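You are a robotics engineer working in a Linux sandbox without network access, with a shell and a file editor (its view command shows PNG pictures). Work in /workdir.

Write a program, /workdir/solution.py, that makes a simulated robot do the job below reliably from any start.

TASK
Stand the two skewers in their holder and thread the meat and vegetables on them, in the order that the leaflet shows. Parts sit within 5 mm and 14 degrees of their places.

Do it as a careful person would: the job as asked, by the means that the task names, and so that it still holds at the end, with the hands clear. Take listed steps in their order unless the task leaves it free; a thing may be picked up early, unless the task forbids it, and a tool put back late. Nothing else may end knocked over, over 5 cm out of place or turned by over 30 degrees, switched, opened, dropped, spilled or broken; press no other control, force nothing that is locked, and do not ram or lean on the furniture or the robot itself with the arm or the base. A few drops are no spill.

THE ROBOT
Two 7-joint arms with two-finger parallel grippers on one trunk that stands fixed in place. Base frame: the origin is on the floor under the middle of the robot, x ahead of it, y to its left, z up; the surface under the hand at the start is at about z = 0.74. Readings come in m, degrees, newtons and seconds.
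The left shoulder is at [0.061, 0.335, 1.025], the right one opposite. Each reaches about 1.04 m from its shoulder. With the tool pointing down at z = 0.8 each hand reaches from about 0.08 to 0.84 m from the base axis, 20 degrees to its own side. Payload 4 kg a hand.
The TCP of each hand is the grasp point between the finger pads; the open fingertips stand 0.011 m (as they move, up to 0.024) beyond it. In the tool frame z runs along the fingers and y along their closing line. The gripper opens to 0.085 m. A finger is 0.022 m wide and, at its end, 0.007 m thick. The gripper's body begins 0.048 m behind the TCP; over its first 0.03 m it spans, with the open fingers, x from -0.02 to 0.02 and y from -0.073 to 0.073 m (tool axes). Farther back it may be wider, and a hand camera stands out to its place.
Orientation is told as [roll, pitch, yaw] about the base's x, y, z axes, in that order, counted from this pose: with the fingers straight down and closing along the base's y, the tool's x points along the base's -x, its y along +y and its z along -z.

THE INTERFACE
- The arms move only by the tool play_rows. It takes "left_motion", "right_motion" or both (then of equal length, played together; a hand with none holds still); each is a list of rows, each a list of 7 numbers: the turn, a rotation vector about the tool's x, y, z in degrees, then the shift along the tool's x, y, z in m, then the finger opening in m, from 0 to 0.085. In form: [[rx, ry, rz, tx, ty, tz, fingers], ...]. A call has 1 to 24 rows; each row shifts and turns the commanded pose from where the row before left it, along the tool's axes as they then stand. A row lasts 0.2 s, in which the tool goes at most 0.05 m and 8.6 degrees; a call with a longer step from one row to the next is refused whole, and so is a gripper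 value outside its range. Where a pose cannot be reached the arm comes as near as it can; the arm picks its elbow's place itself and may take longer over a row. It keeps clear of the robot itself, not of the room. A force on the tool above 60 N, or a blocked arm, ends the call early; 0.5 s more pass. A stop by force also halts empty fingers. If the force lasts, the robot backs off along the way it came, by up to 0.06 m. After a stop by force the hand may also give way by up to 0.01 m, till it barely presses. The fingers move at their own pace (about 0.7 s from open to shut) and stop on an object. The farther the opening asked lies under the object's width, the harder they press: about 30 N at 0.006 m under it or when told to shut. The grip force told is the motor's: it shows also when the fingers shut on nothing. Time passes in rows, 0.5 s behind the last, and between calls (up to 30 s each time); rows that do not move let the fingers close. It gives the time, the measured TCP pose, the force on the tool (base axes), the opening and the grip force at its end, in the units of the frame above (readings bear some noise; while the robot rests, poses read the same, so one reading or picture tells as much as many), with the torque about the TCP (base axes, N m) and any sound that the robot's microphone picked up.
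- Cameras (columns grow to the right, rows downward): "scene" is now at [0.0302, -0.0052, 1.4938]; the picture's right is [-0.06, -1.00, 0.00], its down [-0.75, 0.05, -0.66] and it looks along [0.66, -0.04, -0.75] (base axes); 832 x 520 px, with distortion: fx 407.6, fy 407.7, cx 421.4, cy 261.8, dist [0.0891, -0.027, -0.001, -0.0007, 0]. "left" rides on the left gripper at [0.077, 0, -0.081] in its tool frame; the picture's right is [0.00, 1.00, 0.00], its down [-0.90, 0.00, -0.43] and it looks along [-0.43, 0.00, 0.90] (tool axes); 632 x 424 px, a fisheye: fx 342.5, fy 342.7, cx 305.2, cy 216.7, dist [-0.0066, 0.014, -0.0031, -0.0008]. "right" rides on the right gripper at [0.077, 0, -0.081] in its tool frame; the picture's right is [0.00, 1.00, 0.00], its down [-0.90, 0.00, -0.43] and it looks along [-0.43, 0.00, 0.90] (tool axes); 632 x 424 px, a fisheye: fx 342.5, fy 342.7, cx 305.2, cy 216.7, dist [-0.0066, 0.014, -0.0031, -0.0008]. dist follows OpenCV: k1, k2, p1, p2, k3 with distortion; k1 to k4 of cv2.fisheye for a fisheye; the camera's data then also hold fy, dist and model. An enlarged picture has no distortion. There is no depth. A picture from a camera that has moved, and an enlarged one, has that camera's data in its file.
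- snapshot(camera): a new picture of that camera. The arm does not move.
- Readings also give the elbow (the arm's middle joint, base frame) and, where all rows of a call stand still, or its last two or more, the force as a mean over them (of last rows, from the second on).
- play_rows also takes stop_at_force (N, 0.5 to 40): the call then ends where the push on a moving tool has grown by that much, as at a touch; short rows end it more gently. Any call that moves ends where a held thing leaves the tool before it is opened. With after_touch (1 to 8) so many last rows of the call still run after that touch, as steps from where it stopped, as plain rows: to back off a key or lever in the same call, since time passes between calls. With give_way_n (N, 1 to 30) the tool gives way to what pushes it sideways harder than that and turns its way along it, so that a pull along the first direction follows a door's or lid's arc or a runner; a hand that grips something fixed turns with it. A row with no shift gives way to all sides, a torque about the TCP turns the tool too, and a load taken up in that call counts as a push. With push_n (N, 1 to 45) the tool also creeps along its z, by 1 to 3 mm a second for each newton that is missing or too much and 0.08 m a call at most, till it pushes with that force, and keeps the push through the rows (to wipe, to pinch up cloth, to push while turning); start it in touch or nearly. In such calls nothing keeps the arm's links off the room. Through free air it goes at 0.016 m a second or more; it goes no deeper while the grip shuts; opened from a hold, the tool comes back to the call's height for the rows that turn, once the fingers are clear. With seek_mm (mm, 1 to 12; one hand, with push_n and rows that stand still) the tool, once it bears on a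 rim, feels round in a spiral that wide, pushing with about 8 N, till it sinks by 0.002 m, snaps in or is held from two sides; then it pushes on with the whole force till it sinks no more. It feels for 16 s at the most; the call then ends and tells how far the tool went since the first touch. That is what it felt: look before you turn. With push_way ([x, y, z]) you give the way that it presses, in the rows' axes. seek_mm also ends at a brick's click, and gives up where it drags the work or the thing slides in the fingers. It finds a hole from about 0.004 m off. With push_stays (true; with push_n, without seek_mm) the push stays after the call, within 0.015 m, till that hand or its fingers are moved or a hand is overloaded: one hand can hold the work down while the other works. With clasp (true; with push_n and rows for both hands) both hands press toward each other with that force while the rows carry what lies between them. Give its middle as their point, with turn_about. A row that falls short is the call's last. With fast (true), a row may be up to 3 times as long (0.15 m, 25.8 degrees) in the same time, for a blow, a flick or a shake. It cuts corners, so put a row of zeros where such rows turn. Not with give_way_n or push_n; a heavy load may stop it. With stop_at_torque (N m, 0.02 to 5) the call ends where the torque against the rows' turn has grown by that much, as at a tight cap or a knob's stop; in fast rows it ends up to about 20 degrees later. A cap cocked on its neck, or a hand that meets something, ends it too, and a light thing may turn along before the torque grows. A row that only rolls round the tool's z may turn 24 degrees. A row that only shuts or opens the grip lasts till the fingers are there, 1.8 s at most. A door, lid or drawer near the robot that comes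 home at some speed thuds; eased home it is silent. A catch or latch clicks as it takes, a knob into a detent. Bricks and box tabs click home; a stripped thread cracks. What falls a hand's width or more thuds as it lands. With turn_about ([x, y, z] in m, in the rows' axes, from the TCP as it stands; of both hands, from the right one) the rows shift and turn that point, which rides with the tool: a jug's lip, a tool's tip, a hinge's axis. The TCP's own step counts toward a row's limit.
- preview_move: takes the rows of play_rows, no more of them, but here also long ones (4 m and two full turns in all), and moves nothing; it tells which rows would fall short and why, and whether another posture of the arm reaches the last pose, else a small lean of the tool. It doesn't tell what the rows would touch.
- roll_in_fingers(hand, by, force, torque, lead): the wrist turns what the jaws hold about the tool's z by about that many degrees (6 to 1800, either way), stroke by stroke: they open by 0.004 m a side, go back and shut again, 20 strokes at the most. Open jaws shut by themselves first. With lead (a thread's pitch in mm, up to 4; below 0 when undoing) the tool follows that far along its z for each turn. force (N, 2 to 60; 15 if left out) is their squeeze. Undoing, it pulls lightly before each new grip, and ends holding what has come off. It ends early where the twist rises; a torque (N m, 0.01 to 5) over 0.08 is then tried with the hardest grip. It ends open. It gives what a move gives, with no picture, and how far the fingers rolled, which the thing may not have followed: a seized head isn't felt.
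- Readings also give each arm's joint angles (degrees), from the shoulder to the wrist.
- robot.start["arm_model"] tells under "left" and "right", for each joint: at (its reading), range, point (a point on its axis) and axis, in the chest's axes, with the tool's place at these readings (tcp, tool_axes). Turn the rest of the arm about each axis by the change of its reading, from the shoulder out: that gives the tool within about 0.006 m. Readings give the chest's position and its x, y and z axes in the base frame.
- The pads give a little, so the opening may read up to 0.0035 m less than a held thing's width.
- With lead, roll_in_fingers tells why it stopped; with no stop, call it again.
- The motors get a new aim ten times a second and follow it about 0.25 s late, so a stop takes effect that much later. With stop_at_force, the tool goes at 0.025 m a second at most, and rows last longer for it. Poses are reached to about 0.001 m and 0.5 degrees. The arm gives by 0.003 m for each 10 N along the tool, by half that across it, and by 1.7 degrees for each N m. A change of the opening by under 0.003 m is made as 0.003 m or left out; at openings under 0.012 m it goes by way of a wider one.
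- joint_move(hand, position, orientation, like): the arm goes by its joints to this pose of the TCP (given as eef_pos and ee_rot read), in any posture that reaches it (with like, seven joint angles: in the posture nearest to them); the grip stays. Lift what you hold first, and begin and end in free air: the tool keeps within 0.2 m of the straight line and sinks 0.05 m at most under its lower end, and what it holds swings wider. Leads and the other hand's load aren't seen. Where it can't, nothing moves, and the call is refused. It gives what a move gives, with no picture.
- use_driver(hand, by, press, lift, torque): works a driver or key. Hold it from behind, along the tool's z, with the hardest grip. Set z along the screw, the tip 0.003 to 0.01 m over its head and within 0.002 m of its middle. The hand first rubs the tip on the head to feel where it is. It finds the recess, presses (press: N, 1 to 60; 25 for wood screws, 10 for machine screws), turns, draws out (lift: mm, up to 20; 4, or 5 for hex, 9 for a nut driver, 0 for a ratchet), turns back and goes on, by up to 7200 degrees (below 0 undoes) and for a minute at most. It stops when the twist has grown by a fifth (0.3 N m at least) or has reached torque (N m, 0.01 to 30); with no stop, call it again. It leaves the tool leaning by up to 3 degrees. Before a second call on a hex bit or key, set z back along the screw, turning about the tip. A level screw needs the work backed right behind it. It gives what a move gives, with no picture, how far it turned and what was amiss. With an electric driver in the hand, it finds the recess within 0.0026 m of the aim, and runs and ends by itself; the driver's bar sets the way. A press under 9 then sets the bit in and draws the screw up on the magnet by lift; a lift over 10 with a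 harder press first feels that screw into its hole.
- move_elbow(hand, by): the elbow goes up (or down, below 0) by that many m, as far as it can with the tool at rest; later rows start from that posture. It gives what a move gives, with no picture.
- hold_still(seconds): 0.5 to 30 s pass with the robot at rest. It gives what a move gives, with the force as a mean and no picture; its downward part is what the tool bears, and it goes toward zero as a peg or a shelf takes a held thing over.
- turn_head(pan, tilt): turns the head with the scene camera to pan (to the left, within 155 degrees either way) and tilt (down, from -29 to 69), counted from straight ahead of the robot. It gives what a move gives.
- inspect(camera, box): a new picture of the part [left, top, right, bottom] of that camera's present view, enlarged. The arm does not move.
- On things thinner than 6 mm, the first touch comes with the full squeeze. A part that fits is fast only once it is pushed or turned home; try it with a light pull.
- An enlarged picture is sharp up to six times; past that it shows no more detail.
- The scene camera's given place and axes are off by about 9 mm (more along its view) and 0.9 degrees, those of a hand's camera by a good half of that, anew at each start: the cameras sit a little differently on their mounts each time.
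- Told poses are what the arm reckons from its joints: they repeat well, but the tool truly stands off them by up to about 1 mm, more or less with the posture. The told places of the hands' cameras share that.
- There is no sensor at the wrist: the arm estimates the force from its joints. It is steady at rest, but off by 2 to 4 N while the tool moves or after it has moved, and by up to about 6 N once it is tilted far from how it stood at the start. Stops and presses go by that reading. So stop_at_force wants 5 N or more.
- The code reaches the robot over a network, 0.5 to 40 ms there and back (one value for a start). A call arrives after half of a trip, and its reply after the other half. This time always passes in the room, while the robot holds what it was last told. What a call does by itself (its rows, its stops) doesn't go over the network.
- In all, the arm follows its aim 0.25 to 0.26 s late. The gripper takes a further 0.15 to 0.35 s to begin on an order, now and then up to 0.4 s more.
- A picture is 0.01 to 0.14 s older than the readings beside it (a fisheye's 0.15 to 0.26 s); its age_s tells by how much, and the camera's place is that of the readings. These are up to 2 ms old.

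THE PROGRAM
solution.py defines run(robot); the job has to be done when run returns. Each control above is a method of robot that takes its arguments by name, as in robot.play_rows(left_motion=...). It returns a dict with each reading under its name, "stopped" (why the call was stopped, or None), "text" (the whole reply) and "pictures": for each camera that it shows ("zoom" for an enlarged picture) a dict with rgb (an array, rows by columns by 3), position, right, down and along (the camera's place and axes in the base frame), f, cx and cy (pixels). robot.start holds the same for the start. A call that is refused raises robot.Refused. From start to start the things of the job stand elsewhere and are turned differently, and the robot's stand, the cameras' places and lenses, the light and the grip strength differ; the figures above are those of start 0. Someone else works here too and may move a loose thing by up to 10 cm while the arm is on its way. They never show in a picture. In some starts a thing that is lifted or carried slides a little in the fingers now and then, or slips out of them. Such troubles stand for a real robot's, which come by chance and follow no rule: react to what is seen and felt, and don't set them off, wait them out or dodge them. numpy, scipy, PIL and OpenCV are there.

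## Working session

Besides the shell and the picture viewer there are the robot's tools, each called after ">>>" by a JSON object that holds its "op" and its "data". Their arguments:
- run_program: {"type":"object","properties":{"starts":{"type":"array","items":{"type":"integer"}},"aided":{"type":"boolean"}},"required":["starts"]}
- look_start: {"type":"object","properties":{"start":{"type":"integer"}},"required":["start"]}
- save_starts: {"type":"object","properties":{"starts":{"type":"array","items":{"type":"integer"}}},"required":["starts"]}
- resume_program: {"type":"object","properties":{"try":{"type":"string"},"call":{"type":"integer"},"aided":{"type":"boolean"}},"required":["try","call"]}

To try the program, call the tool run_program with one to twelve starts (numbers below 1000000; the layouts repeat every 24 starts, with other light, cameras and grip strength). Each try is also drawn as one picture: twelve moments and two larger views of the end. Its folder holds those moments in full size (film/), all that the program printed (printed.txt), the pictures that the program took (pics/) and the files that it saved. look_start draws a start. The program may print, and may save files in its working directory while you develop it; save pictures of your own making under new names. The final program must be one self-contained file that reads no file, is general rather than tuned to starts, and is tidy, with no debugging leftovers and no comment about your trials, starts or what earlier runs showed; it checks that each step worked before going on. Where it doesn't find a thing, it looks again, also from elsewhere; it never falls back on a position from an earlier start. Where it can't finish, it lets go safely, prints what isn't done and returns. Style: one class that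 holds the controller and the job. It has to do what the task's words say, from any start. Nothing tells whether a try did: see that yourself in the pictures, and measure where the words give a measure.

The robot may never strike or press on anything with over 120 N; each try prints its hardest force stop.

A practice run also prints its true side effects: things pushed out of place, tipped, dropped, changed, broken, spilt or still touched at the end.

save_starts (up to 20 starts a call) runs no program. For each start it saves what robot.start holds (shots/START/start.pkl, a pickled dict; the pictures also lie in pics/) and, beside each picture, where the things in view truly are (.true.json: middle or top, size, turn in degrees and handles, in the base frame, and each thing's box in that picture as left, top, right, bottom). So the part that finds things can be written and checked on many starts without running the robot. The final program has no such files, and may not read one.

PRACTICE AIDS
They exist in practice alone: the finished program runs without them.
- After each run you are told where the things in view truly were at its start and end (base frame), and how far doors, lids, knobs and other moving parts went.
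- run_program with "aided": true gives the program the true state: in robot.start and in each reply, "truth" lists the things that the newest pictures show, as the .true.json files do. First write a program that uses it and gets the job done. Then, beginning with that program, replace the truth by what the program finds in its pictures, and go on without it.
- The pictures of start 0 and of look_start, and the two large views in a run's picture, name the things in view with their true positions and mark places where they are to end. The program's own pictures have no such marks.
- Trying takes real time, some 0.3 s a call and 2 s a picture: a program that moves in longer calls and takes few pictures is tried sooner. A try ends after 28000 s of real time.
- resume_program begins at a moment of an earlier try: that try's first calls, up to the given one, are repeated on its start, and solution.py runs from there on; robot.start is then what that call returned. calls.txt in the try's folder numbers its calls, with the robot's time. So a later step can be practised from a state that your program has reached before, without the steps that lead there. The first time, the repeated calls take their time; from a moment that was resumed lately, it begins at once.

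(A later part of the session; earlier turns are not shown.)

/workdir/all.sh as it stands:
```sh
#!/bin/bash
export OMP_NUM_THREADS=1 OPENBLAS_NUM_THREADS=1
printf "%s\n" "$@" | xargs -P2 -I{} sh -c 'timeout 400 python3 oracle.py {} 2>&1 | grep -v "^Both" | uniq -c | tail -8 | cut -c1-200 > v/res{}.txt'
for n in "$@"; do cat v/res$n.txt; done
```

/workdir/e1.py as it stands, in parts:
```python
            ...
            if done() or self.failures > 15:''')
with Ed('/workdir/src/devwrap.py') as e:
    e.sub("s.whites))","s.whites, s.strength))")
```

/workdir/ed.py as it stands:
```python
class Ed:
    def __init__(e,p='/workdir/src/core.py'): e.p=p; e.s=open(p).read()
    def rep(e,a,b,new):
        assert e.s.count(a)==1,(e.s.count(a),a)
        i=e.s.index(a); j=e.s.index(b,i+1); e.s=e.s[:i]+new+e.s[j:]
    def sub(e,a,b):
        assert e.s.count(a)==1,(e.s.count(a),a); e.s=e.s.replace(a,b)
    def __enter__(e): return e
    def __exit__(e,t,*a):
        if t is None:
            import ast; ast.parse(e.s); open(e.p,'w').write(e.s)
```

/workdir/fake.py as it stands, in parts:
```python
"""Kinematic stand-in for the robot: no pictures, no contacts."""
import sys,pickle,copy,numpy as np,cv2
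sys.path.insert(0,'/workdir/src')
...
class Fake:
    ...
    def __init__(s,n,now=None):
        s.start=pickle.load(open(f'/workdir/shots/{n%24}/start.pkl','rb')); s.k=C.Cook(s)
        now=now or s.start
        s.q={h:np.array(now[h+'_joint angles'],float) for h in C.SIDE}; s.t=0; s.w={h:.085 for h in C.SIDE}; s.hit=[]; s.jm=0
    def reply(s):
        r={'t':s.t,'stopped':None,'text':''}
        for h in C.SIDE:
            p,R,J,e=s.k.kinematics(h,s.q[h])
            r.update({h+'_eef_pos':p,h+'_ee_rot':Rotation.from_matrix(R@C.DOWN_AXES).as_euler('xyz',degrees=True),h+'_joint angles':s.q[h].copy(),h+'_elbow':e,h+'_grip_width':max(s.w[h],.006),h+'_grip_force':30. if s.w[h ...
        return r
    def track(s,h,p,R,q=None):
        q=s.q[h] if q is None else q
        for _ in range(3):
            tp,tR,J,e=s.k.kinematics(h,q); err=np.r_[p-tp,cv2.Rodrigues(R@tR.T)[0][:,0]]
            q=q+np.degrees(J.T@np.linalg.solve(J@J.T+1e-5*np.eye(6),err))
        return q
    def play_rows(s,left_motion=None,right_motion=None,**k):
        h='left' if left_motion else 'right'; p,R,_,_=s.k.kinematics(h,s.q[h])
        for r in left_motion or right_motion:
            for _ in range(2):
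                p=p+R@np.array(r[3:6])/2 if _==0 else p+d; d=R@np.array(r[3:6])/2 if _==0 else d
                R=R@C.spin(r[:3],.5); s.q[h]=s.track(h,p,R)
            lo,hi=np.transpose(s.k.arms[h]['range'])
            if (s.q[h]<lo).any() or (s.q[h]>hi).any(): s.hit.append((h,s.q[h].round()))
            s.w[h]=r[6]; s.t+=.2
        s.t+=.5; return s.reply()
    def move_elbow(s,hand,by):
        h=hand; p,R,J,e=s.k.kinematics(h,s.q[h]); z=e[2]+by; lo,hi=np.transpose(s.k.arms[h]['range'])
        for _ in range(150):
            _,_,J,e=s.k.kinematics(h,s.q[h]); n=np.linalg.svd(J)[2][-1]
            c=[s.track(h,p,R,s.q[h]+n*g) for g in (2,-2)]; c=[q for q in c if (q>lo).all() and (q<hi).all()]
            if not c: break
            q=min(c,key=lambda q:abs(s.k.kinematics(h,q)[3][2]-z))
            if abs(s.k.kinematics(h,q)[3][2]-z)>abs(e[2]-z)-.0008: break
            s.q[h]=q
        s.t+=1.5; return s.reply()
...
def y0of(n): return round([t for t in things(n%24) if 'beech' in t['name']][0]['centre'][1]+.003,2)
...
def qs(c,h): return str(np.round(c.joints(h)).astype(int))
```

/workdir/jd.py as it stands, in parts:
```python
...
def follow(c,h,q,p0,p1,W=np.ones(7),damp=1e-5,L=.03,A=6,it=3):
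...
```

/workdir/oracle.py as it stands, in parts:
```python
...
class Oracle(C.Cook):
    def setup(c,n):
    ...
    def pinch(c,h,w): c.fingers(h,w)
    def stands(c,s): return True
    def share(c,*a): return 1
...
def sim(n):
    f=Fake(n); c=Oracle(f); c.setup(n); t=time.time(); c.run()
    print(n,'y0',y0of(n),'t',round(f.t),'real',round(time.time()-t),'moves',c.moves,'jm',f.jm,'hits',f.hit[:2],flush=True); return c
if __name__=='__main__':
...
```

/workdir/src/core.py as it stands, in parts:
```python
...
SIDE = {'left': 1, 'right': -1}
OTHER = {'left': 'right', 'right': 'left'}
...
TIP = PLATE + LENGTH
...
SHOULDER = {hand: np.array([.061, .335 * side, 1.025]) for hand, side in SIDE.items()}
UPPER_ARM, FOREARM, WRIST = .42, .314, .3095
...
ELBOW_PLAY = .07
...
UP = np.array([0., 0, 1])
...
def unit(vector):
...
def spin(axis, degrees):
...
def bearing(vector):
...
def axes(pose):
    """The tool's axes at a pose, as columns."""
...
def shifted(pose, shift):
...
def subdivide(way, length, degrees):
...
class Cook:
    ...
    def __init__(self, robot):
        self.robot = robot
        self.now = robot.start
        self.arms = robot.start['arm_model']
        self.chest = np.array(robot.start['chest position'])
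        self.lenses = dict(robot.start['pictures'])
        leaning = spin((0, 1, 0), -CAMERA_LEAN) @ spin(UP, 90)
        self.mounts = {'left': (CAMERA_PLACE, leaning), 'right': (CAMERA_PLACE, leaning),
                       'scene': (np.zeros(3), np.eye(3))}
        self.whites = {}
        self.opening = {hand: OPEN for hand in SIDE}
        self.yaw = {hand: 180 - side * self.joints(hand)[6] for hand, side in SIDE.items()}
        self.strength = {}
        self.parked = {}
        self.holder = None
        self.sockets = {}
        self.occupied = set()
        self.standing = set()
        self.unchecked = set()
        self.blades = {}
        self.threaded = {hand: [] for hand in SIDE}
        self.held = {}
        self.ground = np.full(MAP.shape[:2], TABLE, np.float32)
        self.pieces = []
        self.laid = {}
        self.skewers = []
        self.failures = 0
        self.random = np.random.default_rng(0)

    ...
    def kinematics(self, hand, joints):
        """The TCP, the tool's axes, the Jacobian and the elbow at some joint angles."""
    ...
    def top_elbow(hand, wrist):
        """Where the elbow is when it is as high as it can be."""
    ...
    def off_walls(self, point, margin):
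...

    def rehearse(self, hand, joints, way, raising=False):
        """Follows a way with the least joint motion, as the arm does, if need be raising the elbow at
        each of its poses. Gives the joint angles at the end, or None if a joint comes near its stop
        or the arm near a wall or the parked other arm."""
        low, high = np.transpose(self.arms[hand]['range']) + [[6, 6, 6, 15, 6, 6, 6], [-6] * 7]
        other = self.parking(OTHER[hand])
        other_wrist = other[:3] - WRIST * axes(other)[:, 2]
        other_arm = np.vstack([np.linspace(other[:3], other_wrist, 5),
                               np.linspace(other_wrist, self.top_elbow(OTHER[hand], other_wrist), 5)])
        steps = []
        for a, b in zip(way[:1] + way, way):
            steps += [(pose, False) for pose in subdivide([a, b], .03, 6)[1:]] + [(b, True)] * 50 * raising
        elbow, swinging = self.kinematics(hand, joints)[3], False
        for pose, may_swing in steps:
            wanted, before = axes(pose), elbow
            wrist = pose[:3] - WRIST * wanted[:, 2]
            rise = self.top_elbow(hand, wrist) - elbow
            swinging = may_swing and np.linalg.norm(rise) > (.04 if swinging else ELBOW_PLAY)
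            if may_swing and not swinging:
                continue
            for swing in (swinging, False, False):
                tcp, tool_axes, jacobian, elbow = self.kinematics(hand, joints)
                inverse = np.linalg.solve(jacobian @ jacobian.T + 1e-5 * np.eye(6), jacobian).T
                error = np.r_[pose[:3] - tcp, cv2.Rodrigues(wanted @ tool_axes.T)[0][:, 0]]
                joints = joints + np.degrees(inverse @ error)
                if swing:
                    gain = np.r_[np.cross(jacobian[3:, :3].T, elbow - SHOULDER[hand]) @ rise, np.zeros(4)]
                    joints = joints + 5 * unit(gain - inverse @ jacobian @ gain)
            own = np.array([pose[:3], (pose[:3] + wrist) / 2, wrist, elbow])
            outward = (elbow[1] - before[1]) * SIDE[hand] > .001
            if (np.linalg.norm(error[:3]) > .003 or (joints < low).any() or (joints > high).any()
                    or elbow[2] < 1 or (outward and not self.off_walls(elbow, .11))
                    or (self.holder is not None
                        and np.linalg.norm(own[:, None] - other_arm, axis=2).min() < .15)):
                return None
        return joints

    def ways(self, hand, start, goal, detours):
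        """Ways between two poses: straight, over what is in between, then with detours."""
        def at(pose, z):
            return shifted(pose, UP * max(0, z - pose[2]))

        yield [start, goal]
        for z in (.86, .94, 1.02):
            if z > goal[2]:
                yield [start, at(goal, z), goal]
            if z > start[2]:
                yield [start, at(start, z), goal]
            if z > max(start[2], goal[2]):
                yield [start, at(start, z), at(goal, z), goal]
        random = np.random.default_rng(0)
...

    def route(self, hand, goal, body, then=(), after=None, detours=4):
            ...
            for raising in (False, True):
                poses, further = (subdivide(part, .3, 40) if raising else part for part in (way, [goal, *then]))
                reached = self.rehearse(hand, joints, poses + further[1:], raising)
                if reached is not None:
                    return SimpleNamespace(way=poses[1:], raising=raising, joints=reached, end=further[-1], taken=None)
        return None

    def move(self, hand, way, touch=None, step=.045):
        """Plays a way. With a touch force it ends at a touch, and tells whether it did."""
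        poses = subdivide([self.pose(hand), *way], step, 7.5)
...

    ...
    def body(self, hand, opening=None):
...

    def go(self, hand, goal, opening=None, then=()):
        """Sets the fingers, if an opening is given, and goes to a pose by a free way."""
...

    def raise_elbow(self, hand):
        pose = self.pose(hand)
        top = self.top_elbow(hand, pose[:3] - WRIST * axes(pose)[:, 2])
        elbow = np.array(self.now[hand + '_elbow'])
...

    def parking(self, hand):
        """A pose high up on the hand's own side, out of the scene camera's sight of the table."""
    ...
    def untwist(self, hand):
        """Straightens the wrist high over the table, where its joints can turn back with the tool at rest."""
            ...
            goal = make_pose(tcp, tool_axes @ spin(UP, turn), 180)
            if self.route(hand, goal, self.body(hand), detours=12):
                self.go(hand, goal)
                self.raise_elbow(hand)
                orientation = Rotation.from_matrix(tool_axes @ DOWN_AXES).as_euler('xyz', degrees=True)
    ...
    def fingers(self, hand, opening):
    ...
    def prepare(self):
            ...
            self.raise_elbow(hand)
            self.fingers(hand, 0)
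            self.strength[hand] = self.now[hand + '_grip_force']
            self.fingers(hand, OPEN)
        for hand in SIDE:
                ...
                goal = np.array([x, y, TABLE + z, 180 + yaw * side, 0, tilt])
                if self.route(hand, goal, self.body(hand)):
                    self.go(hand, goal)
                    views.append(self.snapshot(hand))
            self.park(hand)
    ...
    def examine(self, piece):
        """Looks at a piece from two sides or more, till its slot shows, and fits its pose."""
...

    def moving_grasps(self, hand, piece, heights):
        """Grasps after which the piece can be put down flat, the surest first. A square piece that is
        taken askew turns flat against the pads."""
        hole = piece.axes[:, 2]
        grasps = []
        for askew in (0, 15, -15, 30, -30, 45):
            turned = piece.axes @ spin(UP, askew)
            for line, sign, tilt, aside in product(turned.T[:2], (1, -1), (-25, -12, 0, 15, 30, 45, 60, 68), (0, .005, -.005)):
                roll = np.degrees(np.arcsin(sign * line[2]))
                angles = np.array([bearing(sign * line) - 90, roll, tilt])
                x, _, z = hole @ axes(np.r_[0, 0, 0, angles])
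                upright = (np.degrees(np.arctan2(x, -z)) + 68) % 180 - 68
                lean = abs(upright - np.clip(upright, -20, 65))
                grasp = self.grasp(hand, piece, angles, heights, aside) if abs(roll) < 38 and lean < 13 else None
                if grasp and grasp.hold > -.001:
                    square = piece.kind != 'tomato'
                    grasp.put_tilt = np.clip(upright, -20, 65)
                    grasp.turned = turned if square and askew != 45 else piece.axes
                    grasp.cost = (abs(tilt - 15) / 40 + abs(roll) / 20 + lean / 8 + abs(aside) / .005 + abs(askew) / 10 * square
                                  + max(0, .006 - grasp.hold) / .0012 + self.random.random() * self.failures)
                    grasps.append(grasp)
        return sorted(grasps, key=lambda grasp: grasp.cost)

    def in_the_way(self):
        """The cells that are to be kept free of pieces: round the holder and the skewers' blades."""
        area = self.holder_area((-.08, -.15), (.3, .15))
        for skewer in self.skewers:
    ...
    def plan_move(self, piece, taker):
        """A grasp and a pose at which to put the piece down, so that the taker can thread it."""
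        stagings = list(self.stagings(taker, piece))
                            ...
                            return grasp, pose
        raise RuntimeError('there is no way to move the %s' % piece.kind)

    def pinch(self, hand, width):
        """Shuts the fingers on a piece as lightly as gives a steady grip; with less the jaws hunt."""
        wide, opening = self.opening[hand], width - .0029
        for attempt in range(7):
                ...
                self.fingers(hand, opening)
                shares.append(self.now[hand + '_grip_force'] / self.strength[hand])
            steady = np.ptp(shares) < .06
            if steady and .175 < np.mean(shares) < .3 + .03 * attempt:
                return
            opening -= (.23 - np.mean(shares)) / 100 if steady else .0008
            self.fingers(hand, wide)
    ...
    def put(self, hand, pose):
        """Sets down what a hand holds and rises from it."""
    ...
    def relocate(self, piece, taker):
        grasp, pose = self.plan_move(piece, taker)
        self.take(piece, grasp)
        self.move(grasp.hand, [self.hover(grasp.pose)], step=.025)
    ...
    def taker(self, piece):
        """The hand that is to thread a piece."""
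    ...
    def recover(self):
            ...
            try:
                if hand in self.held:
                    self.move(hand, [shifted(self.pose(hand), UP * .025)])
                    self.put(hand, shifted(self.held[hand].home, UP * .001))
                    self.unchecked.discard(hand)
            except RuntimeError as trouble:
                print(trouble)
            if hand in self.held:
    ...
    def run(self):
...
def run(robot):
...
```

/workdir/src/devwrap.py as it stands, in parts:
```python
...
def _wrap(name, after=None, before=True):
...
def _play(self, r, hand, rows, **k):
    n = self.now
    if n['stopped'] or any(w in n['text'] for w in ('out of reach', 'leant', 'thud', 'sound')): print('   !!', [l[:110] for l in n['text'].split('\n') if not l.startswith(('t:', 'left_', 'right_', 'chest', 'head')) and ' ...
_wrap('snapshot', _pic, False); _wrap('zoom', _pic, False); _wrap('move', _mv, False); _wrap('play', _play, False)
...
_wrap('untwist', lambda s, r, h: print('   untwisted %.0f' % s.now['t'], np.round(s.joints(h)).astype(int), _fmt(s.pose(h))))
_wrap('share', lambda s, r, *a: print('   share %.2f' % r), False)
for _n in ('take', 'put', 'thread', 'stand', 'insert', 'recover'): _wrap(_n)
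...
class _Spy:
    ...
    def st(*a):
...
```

View /workdir/v/a.png

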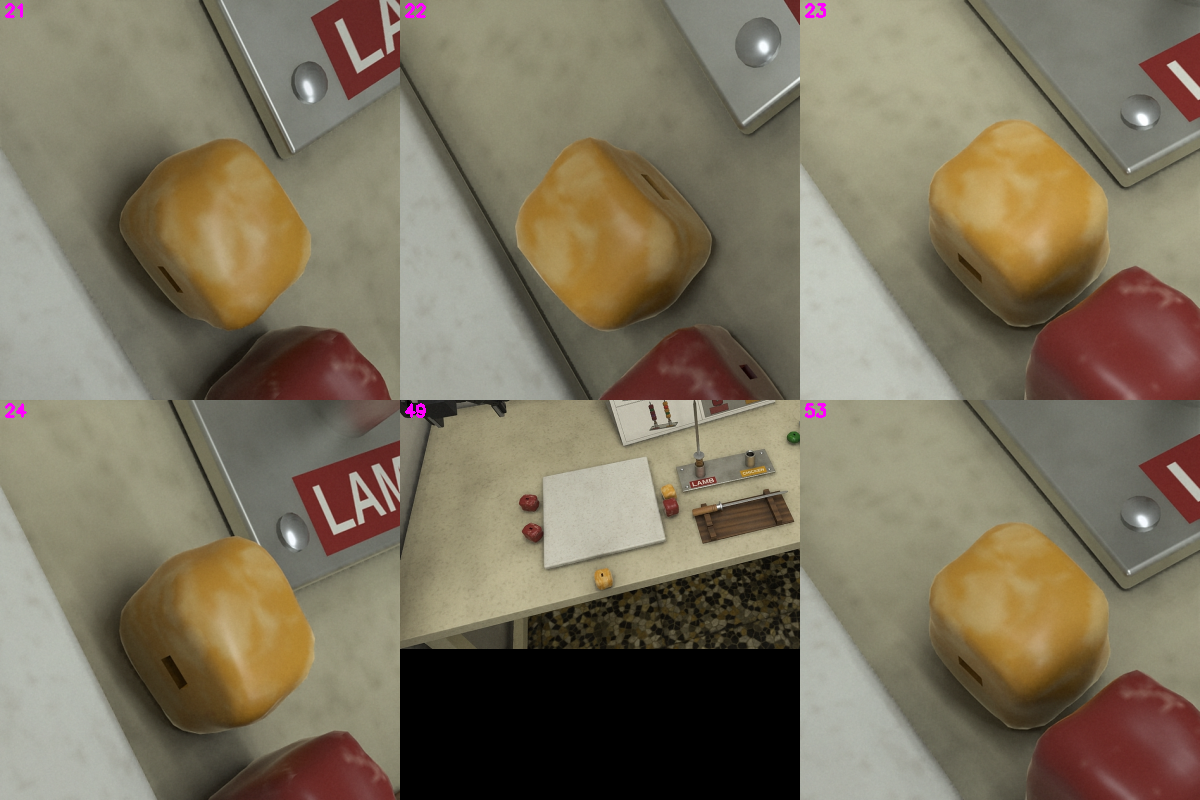

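```bash
cd /workdir && cp src/core.py src/core_017.py && cat > e2.py <<'E'
from ed import Ed
with Ed() as e:
    e.rep("    def rehearse(self, hand, joints, way, raising=False):","    def ways(self",'''    def rehearse(self, hand, joints, way, raising=False):
        """Follows a way with the least joint motion, as the arm does, if need be raising the elbow at
        each of its poses. Gives the steps with their joint angles, or None if a joint comes near its
        stop or the arm near a wall or the parked other arm."""
        low, high = np.transpose(self.arms[hand]['range']) + [[6, 6, 6, 15, 6, 6, 6], [-6] * 7]
        other = self.parking(OTHER[hand])
        other_wrist = other[:3] - WRIST * axes(other)[:, 2]
        other_arm = np.vstack([np.linspace(other[:3], other_wrist, 5),
                               np.linspace(other_wrist, self.top_elbow(OTHER[hand], other_wrist), 5)])
        chances = [(way[0], True)] * 20 * raising
        for a, b in zip(way, way[1:]):
            chances += [(pose, False) for pose in subdivide([a, b], .042, 7)[1:]] + [(b, True)] * 20 * raising
        steps = [SimpleNamespace(pose=way[0], joints=joints, swung=False)]
        elbow = self.kinematics(hand, joints)[3]
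        for pose, may_swing in chances:
            wrist, before = pose[:3] - WRIST * axes(pose)[:, 2], elbow
            rise = self.top_elbow(hand, wrist) - elbow
            if may_swing and not (np.linalg.norm(rise) > .058 if steps[-1].swung
                                  else np.linalg.norm(rise) > ELBOW_PLAY and abs(joints[5]) > 6):
                continue
            for aim, swing in (((steps[-1].pose + pose) / 2, may_swing), (pose, False), (pose, False)):
                tcp, tool_axes, jacobian, elbow = self.kinematics(hand, joints)
                inverse = np.linalg.solve(jacobian @ jacobian.T + 1e-5 * np.eye(6), jacobian).T
                error = np.r_[aim[:3] - tcp, cv2.Rodrigues(axes(aim) @ tool_axes.T)[0][:, 0]]
                joints = joints + np.degrees(inverse @ error)
                if swing:
                    gain = np.r_[np.cross(jacobian[3:, :3].T, elbow - SHOULDER[hand]) @ rise, np.zeros(4)]
                    joints = joints + 8 * unit(gain - inverse @ jacobian @ gain)
            own = np.array([pose[:3], (pose[:3] + wrist) / 2, wrist, elbow])
            outward = (elbow[1] - before[1]) * SIDE[hand] > .001
            if (np.linalg.norm(error[:3]) > .004 or (joints < low).any() or (joints > high).any()
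                    or elbow[2] < 1 or (outward and not self.off_walls(elbow, .11))
                    or (self.holder is not None
                        and np.linalg.norm(own[:, None] - other_arm, axis=2).min() < .15)):
                return None
            if may_swing and steps[-1].swung:
                steps.pop()
            steps.append(SimpleNamespace(pose=pose, joints=joints, swung=may_swing))
        return steps

''')
    e.rep('''                poses, further = (subdivide''','''    def move(self, hand, way''','''                poses, further = (subdivide(part, .3, 40) if raising else part for part in (way, [goal, *then]))
                steps = self.rehearse(hand, joints, poses, raising)
                rest = steps and self.rehearse(hand, steps[-1].joints, further, raising)
                if rest:
                    return SimpleNamespace(steps=steps[1:], joints=rest[-1].joints, end=further[-1], taken=None)
        return None

''')
    e.rep('''    def go(self, hand, goal''','''    def raise_elbow(''','''    def follow(self, hand, steps):
        """Plays rehearsed steps, in short stages where the wrist is nearly straight and the elbow hard
        to foresee. Tells whether the arm kept to the rehearsal to the end."""
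        stage = []
        for step, following in zip(steps, steps[1:] + [None]):
            if step.swung:
                self.raise_elbow(hand)
            else:
                stage.append(step.pose)
                if following and not following.swung and (len(stage) < 2 or abs(following.joints[5]) > 20):
                    continue
                self.move(hand, stage)
                stage = []
            elbows = [self.kinematics(hand, joints)[3] for joints in (step.joints, self.joints(hand))]
            if np.linalg.norm(elbows[0] - elbows[1]) > .025 or np.abs(step.joints - self.joints(hand)).max() > 15:
                return False
        return True

    def travel(self, hand, goal, then=(), detours=40):
        """Goes to a pose by a free way, planning anew where the arm strays; tells whether it got there."""
        for _ in range(15):
            route = self.route(hand, goal, self.body(hand), then, detours=detours)
            if not route or self.follow(hand, route.steps):
                return bool(route)
        return False

    def go(self, hand, goal, opening=None, then=()):
        """Sets the fingers, if an opening is given, and goes to a pose."""
        if opening is not None and abs(opening - self.opening[hand]) > .0005:
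            self.fingers(hand, opening)
        if not self.travel(hand, goal, then):
            self.untwist(hand)
            if not self.travel(hand, goal, then):
                raise RuntimeError('the %s arm has no free way' % hand)

''')
    e.sub('''            if self.route(hand, goal, self.body(hand), detours=12):
                self.go(hand, goal)
''','''            if self.travel(hand, goal, detours=12):
''')
    e.sub('''                if self.route(hand, goal, self.body(hand)):
                    self.go(hand, goal)
''','''                if self.travel(hand, goal, detours=4):
''')
    e.rep('''    def moving_grasps(''','''    def in_the_way(''','''    def moving_grasps(self, hand, piece, heights):
        """Grasps by which to move a piece, the surest first, and last those after which it cannot be put
        down flat. A square piece that is taken askew turns flat against the pads."""
        square = piece.kind != 'tomato'
        grasps = []
        for askew in (0, 15, -15, 30, -30, 45):
            turned = piece.axes @ spin(UP, askew)
            for line, sign, tilt, aside in product(turned.T[:2 if askew else 3], (1, -1),
                                                   (-25, -12, 0, 15, 30, 45, 60, 68), (0, .005, -.005)):
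                roll = np.degrees(np.arcsin(np.clip(sign * line[2], -1, 1)))
                angles = np.array([bearing(sign * line) - 90, roll, tilt])
                grasp = self.grasp(hand, piece, angles, heights, aside) if abs(roll) < 38 else None
                if grasp and grasp.hold > -.001:
                    x, y, z = piece.axes[:, 2] @ axes(grasp.pose)
                    upright = (np.degrees(np.arctan2(x, -z)) + 68) % 180 - 68
                    lean = abs(upright - np.clip(upright, -20, 65))
                    righting = lean < 13 and abs(y) < .5
                    grasp.put_tilt = np.clip(upright if righting else tilt, -20, 65)
                    grasp.turned = turned if square and askew != 45 else piece.axes
                    grasp.cost = (abs(tilt - 15) / 40 + abs(roll) / 20 + (lean / 8 if righting else 6)
                                  + abs(aside) / .005 + abs(askew) / 10 * square
                                  + max(0, .006 - grasp.hold) / .0012 + self.random.random() * self.failures)
                    grasps.append(grasp)
        return sorted(grasps, key=lambda grasp: grasp.cost)

''')
    e.sub('''        """A grasp and a pose at which to put the piece down, so that the taker can thread it."""''','''        """A grasp and a pose at which to put the piece down so that the taker can thread it, or None."""''')
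    e.sub('''        raise RuntimeError('there is no way to move the %s' % piece.kind)
''','''        return None
''')
    e.sub('''        grasp, pose = self.plan_move(piece, taker)
''','''        """Lays a piece so that it can be threaded; if it is hemmed in, one of its neighbours instead."""
        plan = self.plan_move(piece, taker)
        neighbours = [p for p in self.pieces if 0 < np.linalg.norm(p.centre - piece.centre) < .07]
        if neighbours and not plan:
            piece = neighbours[self.failures % len(neighbours)]
            self.examine(piece)
            plan = self.plan_move(piece, self.taker(piece))
        if not plan:
            raise RuntimeError('there is no way to move the %s' % piece.kind)
        grasp, pose = plan
''')
    e.rep('''            try:
                if hand in self.held:
                    self.move(hand, [shifted''','''            pose = self.pose(hand)
            opening =''','''            if hand in self.held:
                if self.pose(hand)[2] < TIP + .04:
                    self.move(hand, [shifted(self.pose(hand), UP * .025)])
                self.put(hand, shifted(self.held[hand].home, UP * .001))
                self.unchecked.discard(hand)
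''')
    e.sub("if steady and .175 < np.mean(shares) < .3 + .03 * attempt:","if steady and .19 < np.mean(shares) < .32 + .03 * attempt:")
    e.sub("opening -= (.23 - np.mean(shares))","opening -= (.24 - np.mean(shares))")
with Ed('/workdir/src/devwrap.py') as e:
    e.sub("'F', n[hand + '_wrist_force'])","'F', n[hand + '_wrist_force'], 'g', n[hand + '_grip_width'], n[hand + '_grip_force'])\n    if 'leant' in n['text']: _TROUBLE.append('KNOCK %.0f' % n['t'])")
    e.sub("_wrap('share',","_wrap('follow', lambda s, r, h, st: r or print('   strayed'), False)\n_wrap('share',")
E
python3 e2.py && grep -h "^ *fingers" runs/017_start*/out.txt | wc -l; for s in 0 2 3 4 5 6 8 9 10 17 18 21; do grep -o "{'left': [0-9.]*, 'right': [0-9.]*}" runs/017_start$s/out.txt | tr '\n' ' '; python3 - <<E
import re
L=open('runs/017_start$s/out.txt').read().split('> take')[1:]
out=[]
for t in L:
    k=re.search(r'kind=(\w\w)',t)[1]; t=t.split('> ')[0]
    F=re.findall(r'fingers \w \((\S+)\) (\S+) (\S+)',t)
    F=[f for f in F[1:] if float(f[2])>.5]
    out.append(k+'/'.join(f[2] for f in F[::2]))
print(' '.join(out))
E
done
```

```text
1620
{'left': 18.4, 'right': 24.7} to4.0/5.0 la7.8/3.0/4.0/5.2 la4.6 la5.4 la5.5 la4.5 ch5.5 ch13.3/5.1 ch5.8 on9.7/4.0 on5.4 pe7.6/4.3/5.2 pe7.3 la6.2/24.4/5.8 ch13.9/5.0 ch5.8 pe7.4 pe5.8/4.1 to3.2/5.3 to3.0/4.5 la5.8/3.0/4.6 ch5.0 ch4.7
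{'left': 15.9, 'right': 16.5} to3.7 la3.1 ch7.7/3.8 la3.3 ch4.0 ch3.1 on4.2 on4.6 pe5.2 pe4.5 la3.2 ch7.7/3.4 ch3.6 pe5.3/2.7/4.5 pe4.5/2.3/3.8 to3.4 la3.3 ch4.1 ch3.5
{'left': 24.5, 'right': 24.1} la6.0 la4.8 ch4.9 ch4.0/5.3 on4.9 on3.7/7.2 pe4.1 pe4.5 la6.3 la5.0 ch ch4.8 pe3.8/7.7 pe5.9 to4.3 la5.4 la5.0 ch1.0/4.6 ch5.4
{'left': 22.6, 'right': 22.4} la8.2/1.8/6.1 pe6.2 la7.3/4.3 la4.7 ch1.0/5.3 ch6.1 on5.8 on6.2 pe8.4/9.3/4.1/4.9 la6.0 ch12.4/2.5/5.8 ch4.9 pe7.2/3.3/5.2 pe6.6 to4.0 la6.0 ch12.0/4.1 ch3.8/7.7/3.5
{'left': 24.2, 'right': 24.1} la5.4 to4.3/4.9 pe4.1/5.6 pe5.2 la3.9 ch9.1/6.7 ch5.2 on4.9 on4.1/5.3 pe5.0 pe5.1 la3.1/7.1 ch9.5/5.6 ch4.4/5.0 pe6.3 pe3.9/7.5 to4.5 la3.5/5.1 ch9.7/4.9 ch3.5/7.3
{'left': 20.3, 'right': 20.0} ch8.7/4.7 ch5.8 pe6.7/3.3/4.8 la4.7 la5.7 ch3.9 on5.0 on3.9 pe5.4 la5.2 la3.7 ch4.2 ch4.6 pe5.5 pe6.4/3.6 to4.0 la4.2 la3.2/4.0 ch ch5.5
{'left': 23.1, 'right': 23.4} la5.8 on6.1 la4.6 ch on5.4 on4.1 pe5.1 la5.9 la4.8 ch pe4.1 pe5.5 to3.5/4.6 to4.2 la4.9 ch9.0/7.0 ch3.1/5.7
{'left': 16.6, 'right': 17.3} ch9.8/3.0/3.8 la5.8/2.8/3.4 la la4.4 ch3.7 on4.3 pe pe2.9 pe5.1 la5.1/3.0/3.7 la4.4 ch3.6 ch4.0 pe4.1 to4.0 to4.5/5.5 la5.6/2.8/3.8 la4.0 ch4.2 ch3.7
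{'left': 30.4, 'right': 30.3} pe3.9/6.5 to4.0/6.1 ch11.4/6.3 la6.4 ch la5.7 ch4.7/6.7 on7.3 on6.1 pe6.4 pe7.3 la5.0/6.1 ch5.4/6.5 pe6.3 pe6.7 to5.0/5.9 la5.7 la la5.5 ch8.6 ch5.1
{'left': 19.8, 'right': 19.3} ch9.2/4.9 la la3.7 la3.8 la3.6/3.9 ch3.4 on4.3 on4.4 pe4.0 pe3.6 la0.9/4.8 la4.4 la4.1 ch2.9 ch3.9 pe6.7/10.7/4.3 pe5.9 to5.0 la3.5 la3.8/4.2 ch4.5
{'left': 16.3, 'right': 16.1} la4.4 la4.1 la la4.1 ch3.9 ch on3.8 on4.2 pe3.9 la5.0/2.7/5.1 la3.4 ch7.1/3.7 ch3.9 ch2.8/3.6 pe3.9 pe pe4.1 to3.8 la4.5 la3.3 ch7.4/3.4 ch2.3/4.7
{'left': 33.6, 'right': 33.7} ch6.1 pe5.4/7.4 la8.0 la5.0/6.3 ch5.2/7.9 on7.9 on6.1 pe5.2/7.3 pe5.1/10.1 la7.4 la5.3/7.1 ch ch5.7/7.6 pe6.9 pe6.8 to11.5/6.9 to4.5/6.3 la5.9 la5.5/6.9 ch6.2 ch5.0/7.2
```

```bash
cd /workdir && cat > e3.py <<'E'
from ed import Ed
with Ed() as e:
    e.sub("        self.strength = {}\n","        self.strength = 0\n")
    e.sub('''            self.fingers(hand, 0)
            self.strength[hand] = self.now[hand + '_grip_force']
''','''            for _ in range(2):
                self.fingers(hand, 0)
            self.strength = max(self.strength, self.now[hand + '_grip_force'])
''')
    e.sub("self.strength[hand])","self.strength)")
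    e.sub("if steady and .19 < np.mean(shares) < .32 + .03 * attempt:","if steady and .205 < np.mean(shares) < .33 + .03 * attempt:")
    e.sub("opening -= (.24 - np.mean(shares)) / 100 if steady else .0008","opening -= np.clip((.255 - np.mean(shares)) / 120, -.003, .003) if steady else .0008")
    e.sub("wide, opening = self.opening[hand], width - .0029","wide, opening = self.opening[hand], width - .003")
with Ed('/workdir/fake.py') as e:
    e.sub("else 7.,","else 7.5,")
    e.sub("q=q+np.degrees(J.T@np.linalg.solve(J@J.T+1e-5*np.eye(6),err))","JW=J/s.W; q=q+np.degrees(JW.T@np.linalg.solve(J@JW.T+1e-5*np.eye(6),err))")
    e.sub("s.hit=[]; s.jm=0","s.hit=[]; s.jm=0; w=float(os.environ.get('W',1)); s.W=np.array([1,1,1,1,w,w,w]); s.y0=y0of(n); s.wall=0")
    e.sub("import sys,","import os,sys,")
    e.sub("            s.w[h]=r[6];","            s.wall=max(s.wall,abs(s.k.kinematics(h,s.q[h])[3][1]-s.y0))\n            s.w[h]=r[6];")
    e.sub("        for _ in range(150):\n","        for _ in range(150 if abs(s.q[h][5])>3 else 0):\n")
    e.sub("-.0008: break","-.0012: break")
with Ed('/workdir/oracle.py') as e:
    e.sub("'hits',f.hit[:2]","'hits',f.hit[:2],'wall %.3f'%f.wall,'strays',c.strays")
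    e.sub("    def stands(c,s)","    strays=0\n    def follow(c,h,st):\n        r=super().follow(h,st); c.strays+=not r; return r\n    def stands(c,s)")
E
python3 e3.py && W=1.25 ./all.sh 2 5 6 17 7 12 && W=0.8 ./all.sh 2 5 6 17 7 12
```

```text
      1 2 y0 -0.15 t 788 real 25 moves 10 jm 4 hits [] wall 0.613 strays 8
     32 the right arm has no free way
      1 Not done: not threaded: {'left': (), 'right': ('chicken',)}
      1 5 y0 -0.05 t 3442 real 89 moves 14 jm 39 hits [] wall 0.601 strays 1061
      6 the right arm has no free way
      1 6 y0 -0.1 t 1217 real 30 moves 10 jm 11 hits [] wall 0.594 strays 188
      3 the left arm has no free way
      1 17 y0 -0.2 t 1113 real 29 moves 9 jm 8 hits [] wall 0.615 strays 143
      1 the left arm has no free way
      1 7 y0 -0.2 t 824 real 23 moves 9 jm 3 hits [] wall 0.616 strays 51
      5 the right arm has no free way
      1 12 y0 -0.1 t 1125 real 27 moves 7 jm 12 hits [] wall 0.604 strays 176
      1 2 y0 -0.15 t 744 real 23 moves 9 jm 3 hits [] wall 0.594 strays 5
      7 the right arm has no free way
      1 the left arm has no free way
     27 the right arm has no free way
      1 5 y0 -0.05 t 3784 real 83 moves 14 jm 47 hits [] wall 0.586 strays 1218
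      6 the right arm has no free way
      1 6 y0 -0.1 t 1209 real 28 moves 10 jm 11 hits [] wall 0.589 strays 184
      1 the left arm has no free way
      1 17 y0 -0.2 t 986 real 32 moves 9 jm 10 hits [] wall 0.595 strays 80
      1 the left arm has no free way
      1 7 y0 -0.2 t 839 real 28 moves 9 jm 5 hits [] wall 0.589 strays 52
     28 the right arm has no free way
      1 Not done: not threaded: {'left': (), 'right': ('chicken',)}
      1 12 y0 -0.1 t 2970 real 71 moves 12 jm 34 hits [] wall 0.598 strays 902
```

```bash
cd /workdir && cat > t7.py <<'E'
from oracle import *
n=int(sys.argv[1]); f=Fake(n); c=Oracle(f); c.setup(n)
fo=Oracle.follow; cnt=[0]
def g(c,h,st):
    q0=qs(c,h); t=c.now['t']; r=fo(c,h,st)
    if not r:
        P=c.pose(h); i=min(range(len(st)),key=lambda i:np.abs((st[i].pose-P)*[100,100,100,1,1,1]).sum()-.01*st[i].swung)
        top=c.top_elbow(h,P[:3]-C.WRIST*C.axes(P)[:,2])
        print(round(t),h,'step',i,len(st),st[i].swung,q0,'->',qs(c,h),'model',st[i].joints.round().astype(int),'rise %.0f'%(np.linalg.norm(top-c.now[h+'_elbow'])*1e3),'dz %.0f'%((top-c.now[h+'_elbow'])[2]*1e3)); cnt[0]+=1
        if cnt[0]>14: sys.exit()
    return r
Oracle.follow=g; c.run()
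E
python3 t7.py 6
```

```text
263 right step 0 18 True [-48  57 -50  82  17  44   0] -> [-36  49 -24  82 -15  44  24] model [-32  48 -16  83 -24  46  30] rise 80 dz 14
377 right step 0 15 True [-64  52 -54 102  22  31  -4] -> [-52  44 -32 102 -15  30  28] model [-43  40 -17 103 -35  34  45] rise 109 dz 22
378 right step 0 15 True [-52  44 -32 102 -15  30  28] -> [-52  44 -32 102 -15  30  28] model [-43  40 -17 103 -35  34  45] rise 109 dz 22
380 right step 0 15 True [-52  44 -32 102 -15  30  28] -> [-52  44 -32 102 -15  30  28] model [-43  40 -17 103 -35  34  45] rise 109 dz 22
381 right step 0 15 True [-52  44 -32 102 -15  30  28] -> [-52  44 -32 102 -15  30  28] model [-43  40 -17 103 -35  34  45] rise 109 dz 22
383 right step 0 15 True [-52  44 -32 102 -15  30  28] -> [-52  44 -32 102 -15  30  28] model [-43  40 -17 103 -35  34  45] rise 109 dz 22
384 right step 0 15 True [-52  44 -32 102 -15  30  28] -> [-52  44 -32 102 -15  30  28] model [-43  40 -17 103 -35  34  45] rise 109 dz 22
386 right step 0 15 True [-52  44 -32 102 -15  30  28] -> [-52  44 -32 102 -15  30  28] model [-43  40 -17 103 -35  34  45] rise 109 dz 22
387 right step 0 15 True [-52  44 -32 102 -15  30  28] -> [-52  44 -32 102 -15  30  28] model [-43  40 -17 103 -35  34  45] rise 109 dz 22
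389 right step 0 15 True [-52  44 -32 102 -15  30  28] -> [-52  44 -32 102 -15  30  28] model [-43  40 -17 103 -35  34  45] rise 109 dz 22
390 right step 0 15 True [-52  44 -32 102 -15  30  28] -> [-52  44 -32 102 -15  30  28] model [-43  40 -17 103 -35  34  45] rise 109 dz 22
392 right step 0 15 True [-52  44 -32 102 -15  30  28] -> [-52  44 -32 102 -15  30  28] model [-43  40 -17 103 -35  34  45] rise 109 dz 22
393 right step 0 15 True [-52  44 -32 102 -15  30  28] -> [-52  44 -32 102 -15  30  28] model [-43  40 -17 103 -35  34  45] rise 109 dz 22
395 right step 0 15 True [-52  44 -32 102 -15  30  28] -> [-52  44 -32 102 -15  30  28] model [-43  40 -17 103 -35  34  45] rise 109 dz 22
396 right step 0 15 True [-52  44 -32 102 -15  30  28] -> [-52  44 -32 102 -15  30  28] model [-43  40 -17 103 -35  34  45] rise 109 dz 22
```

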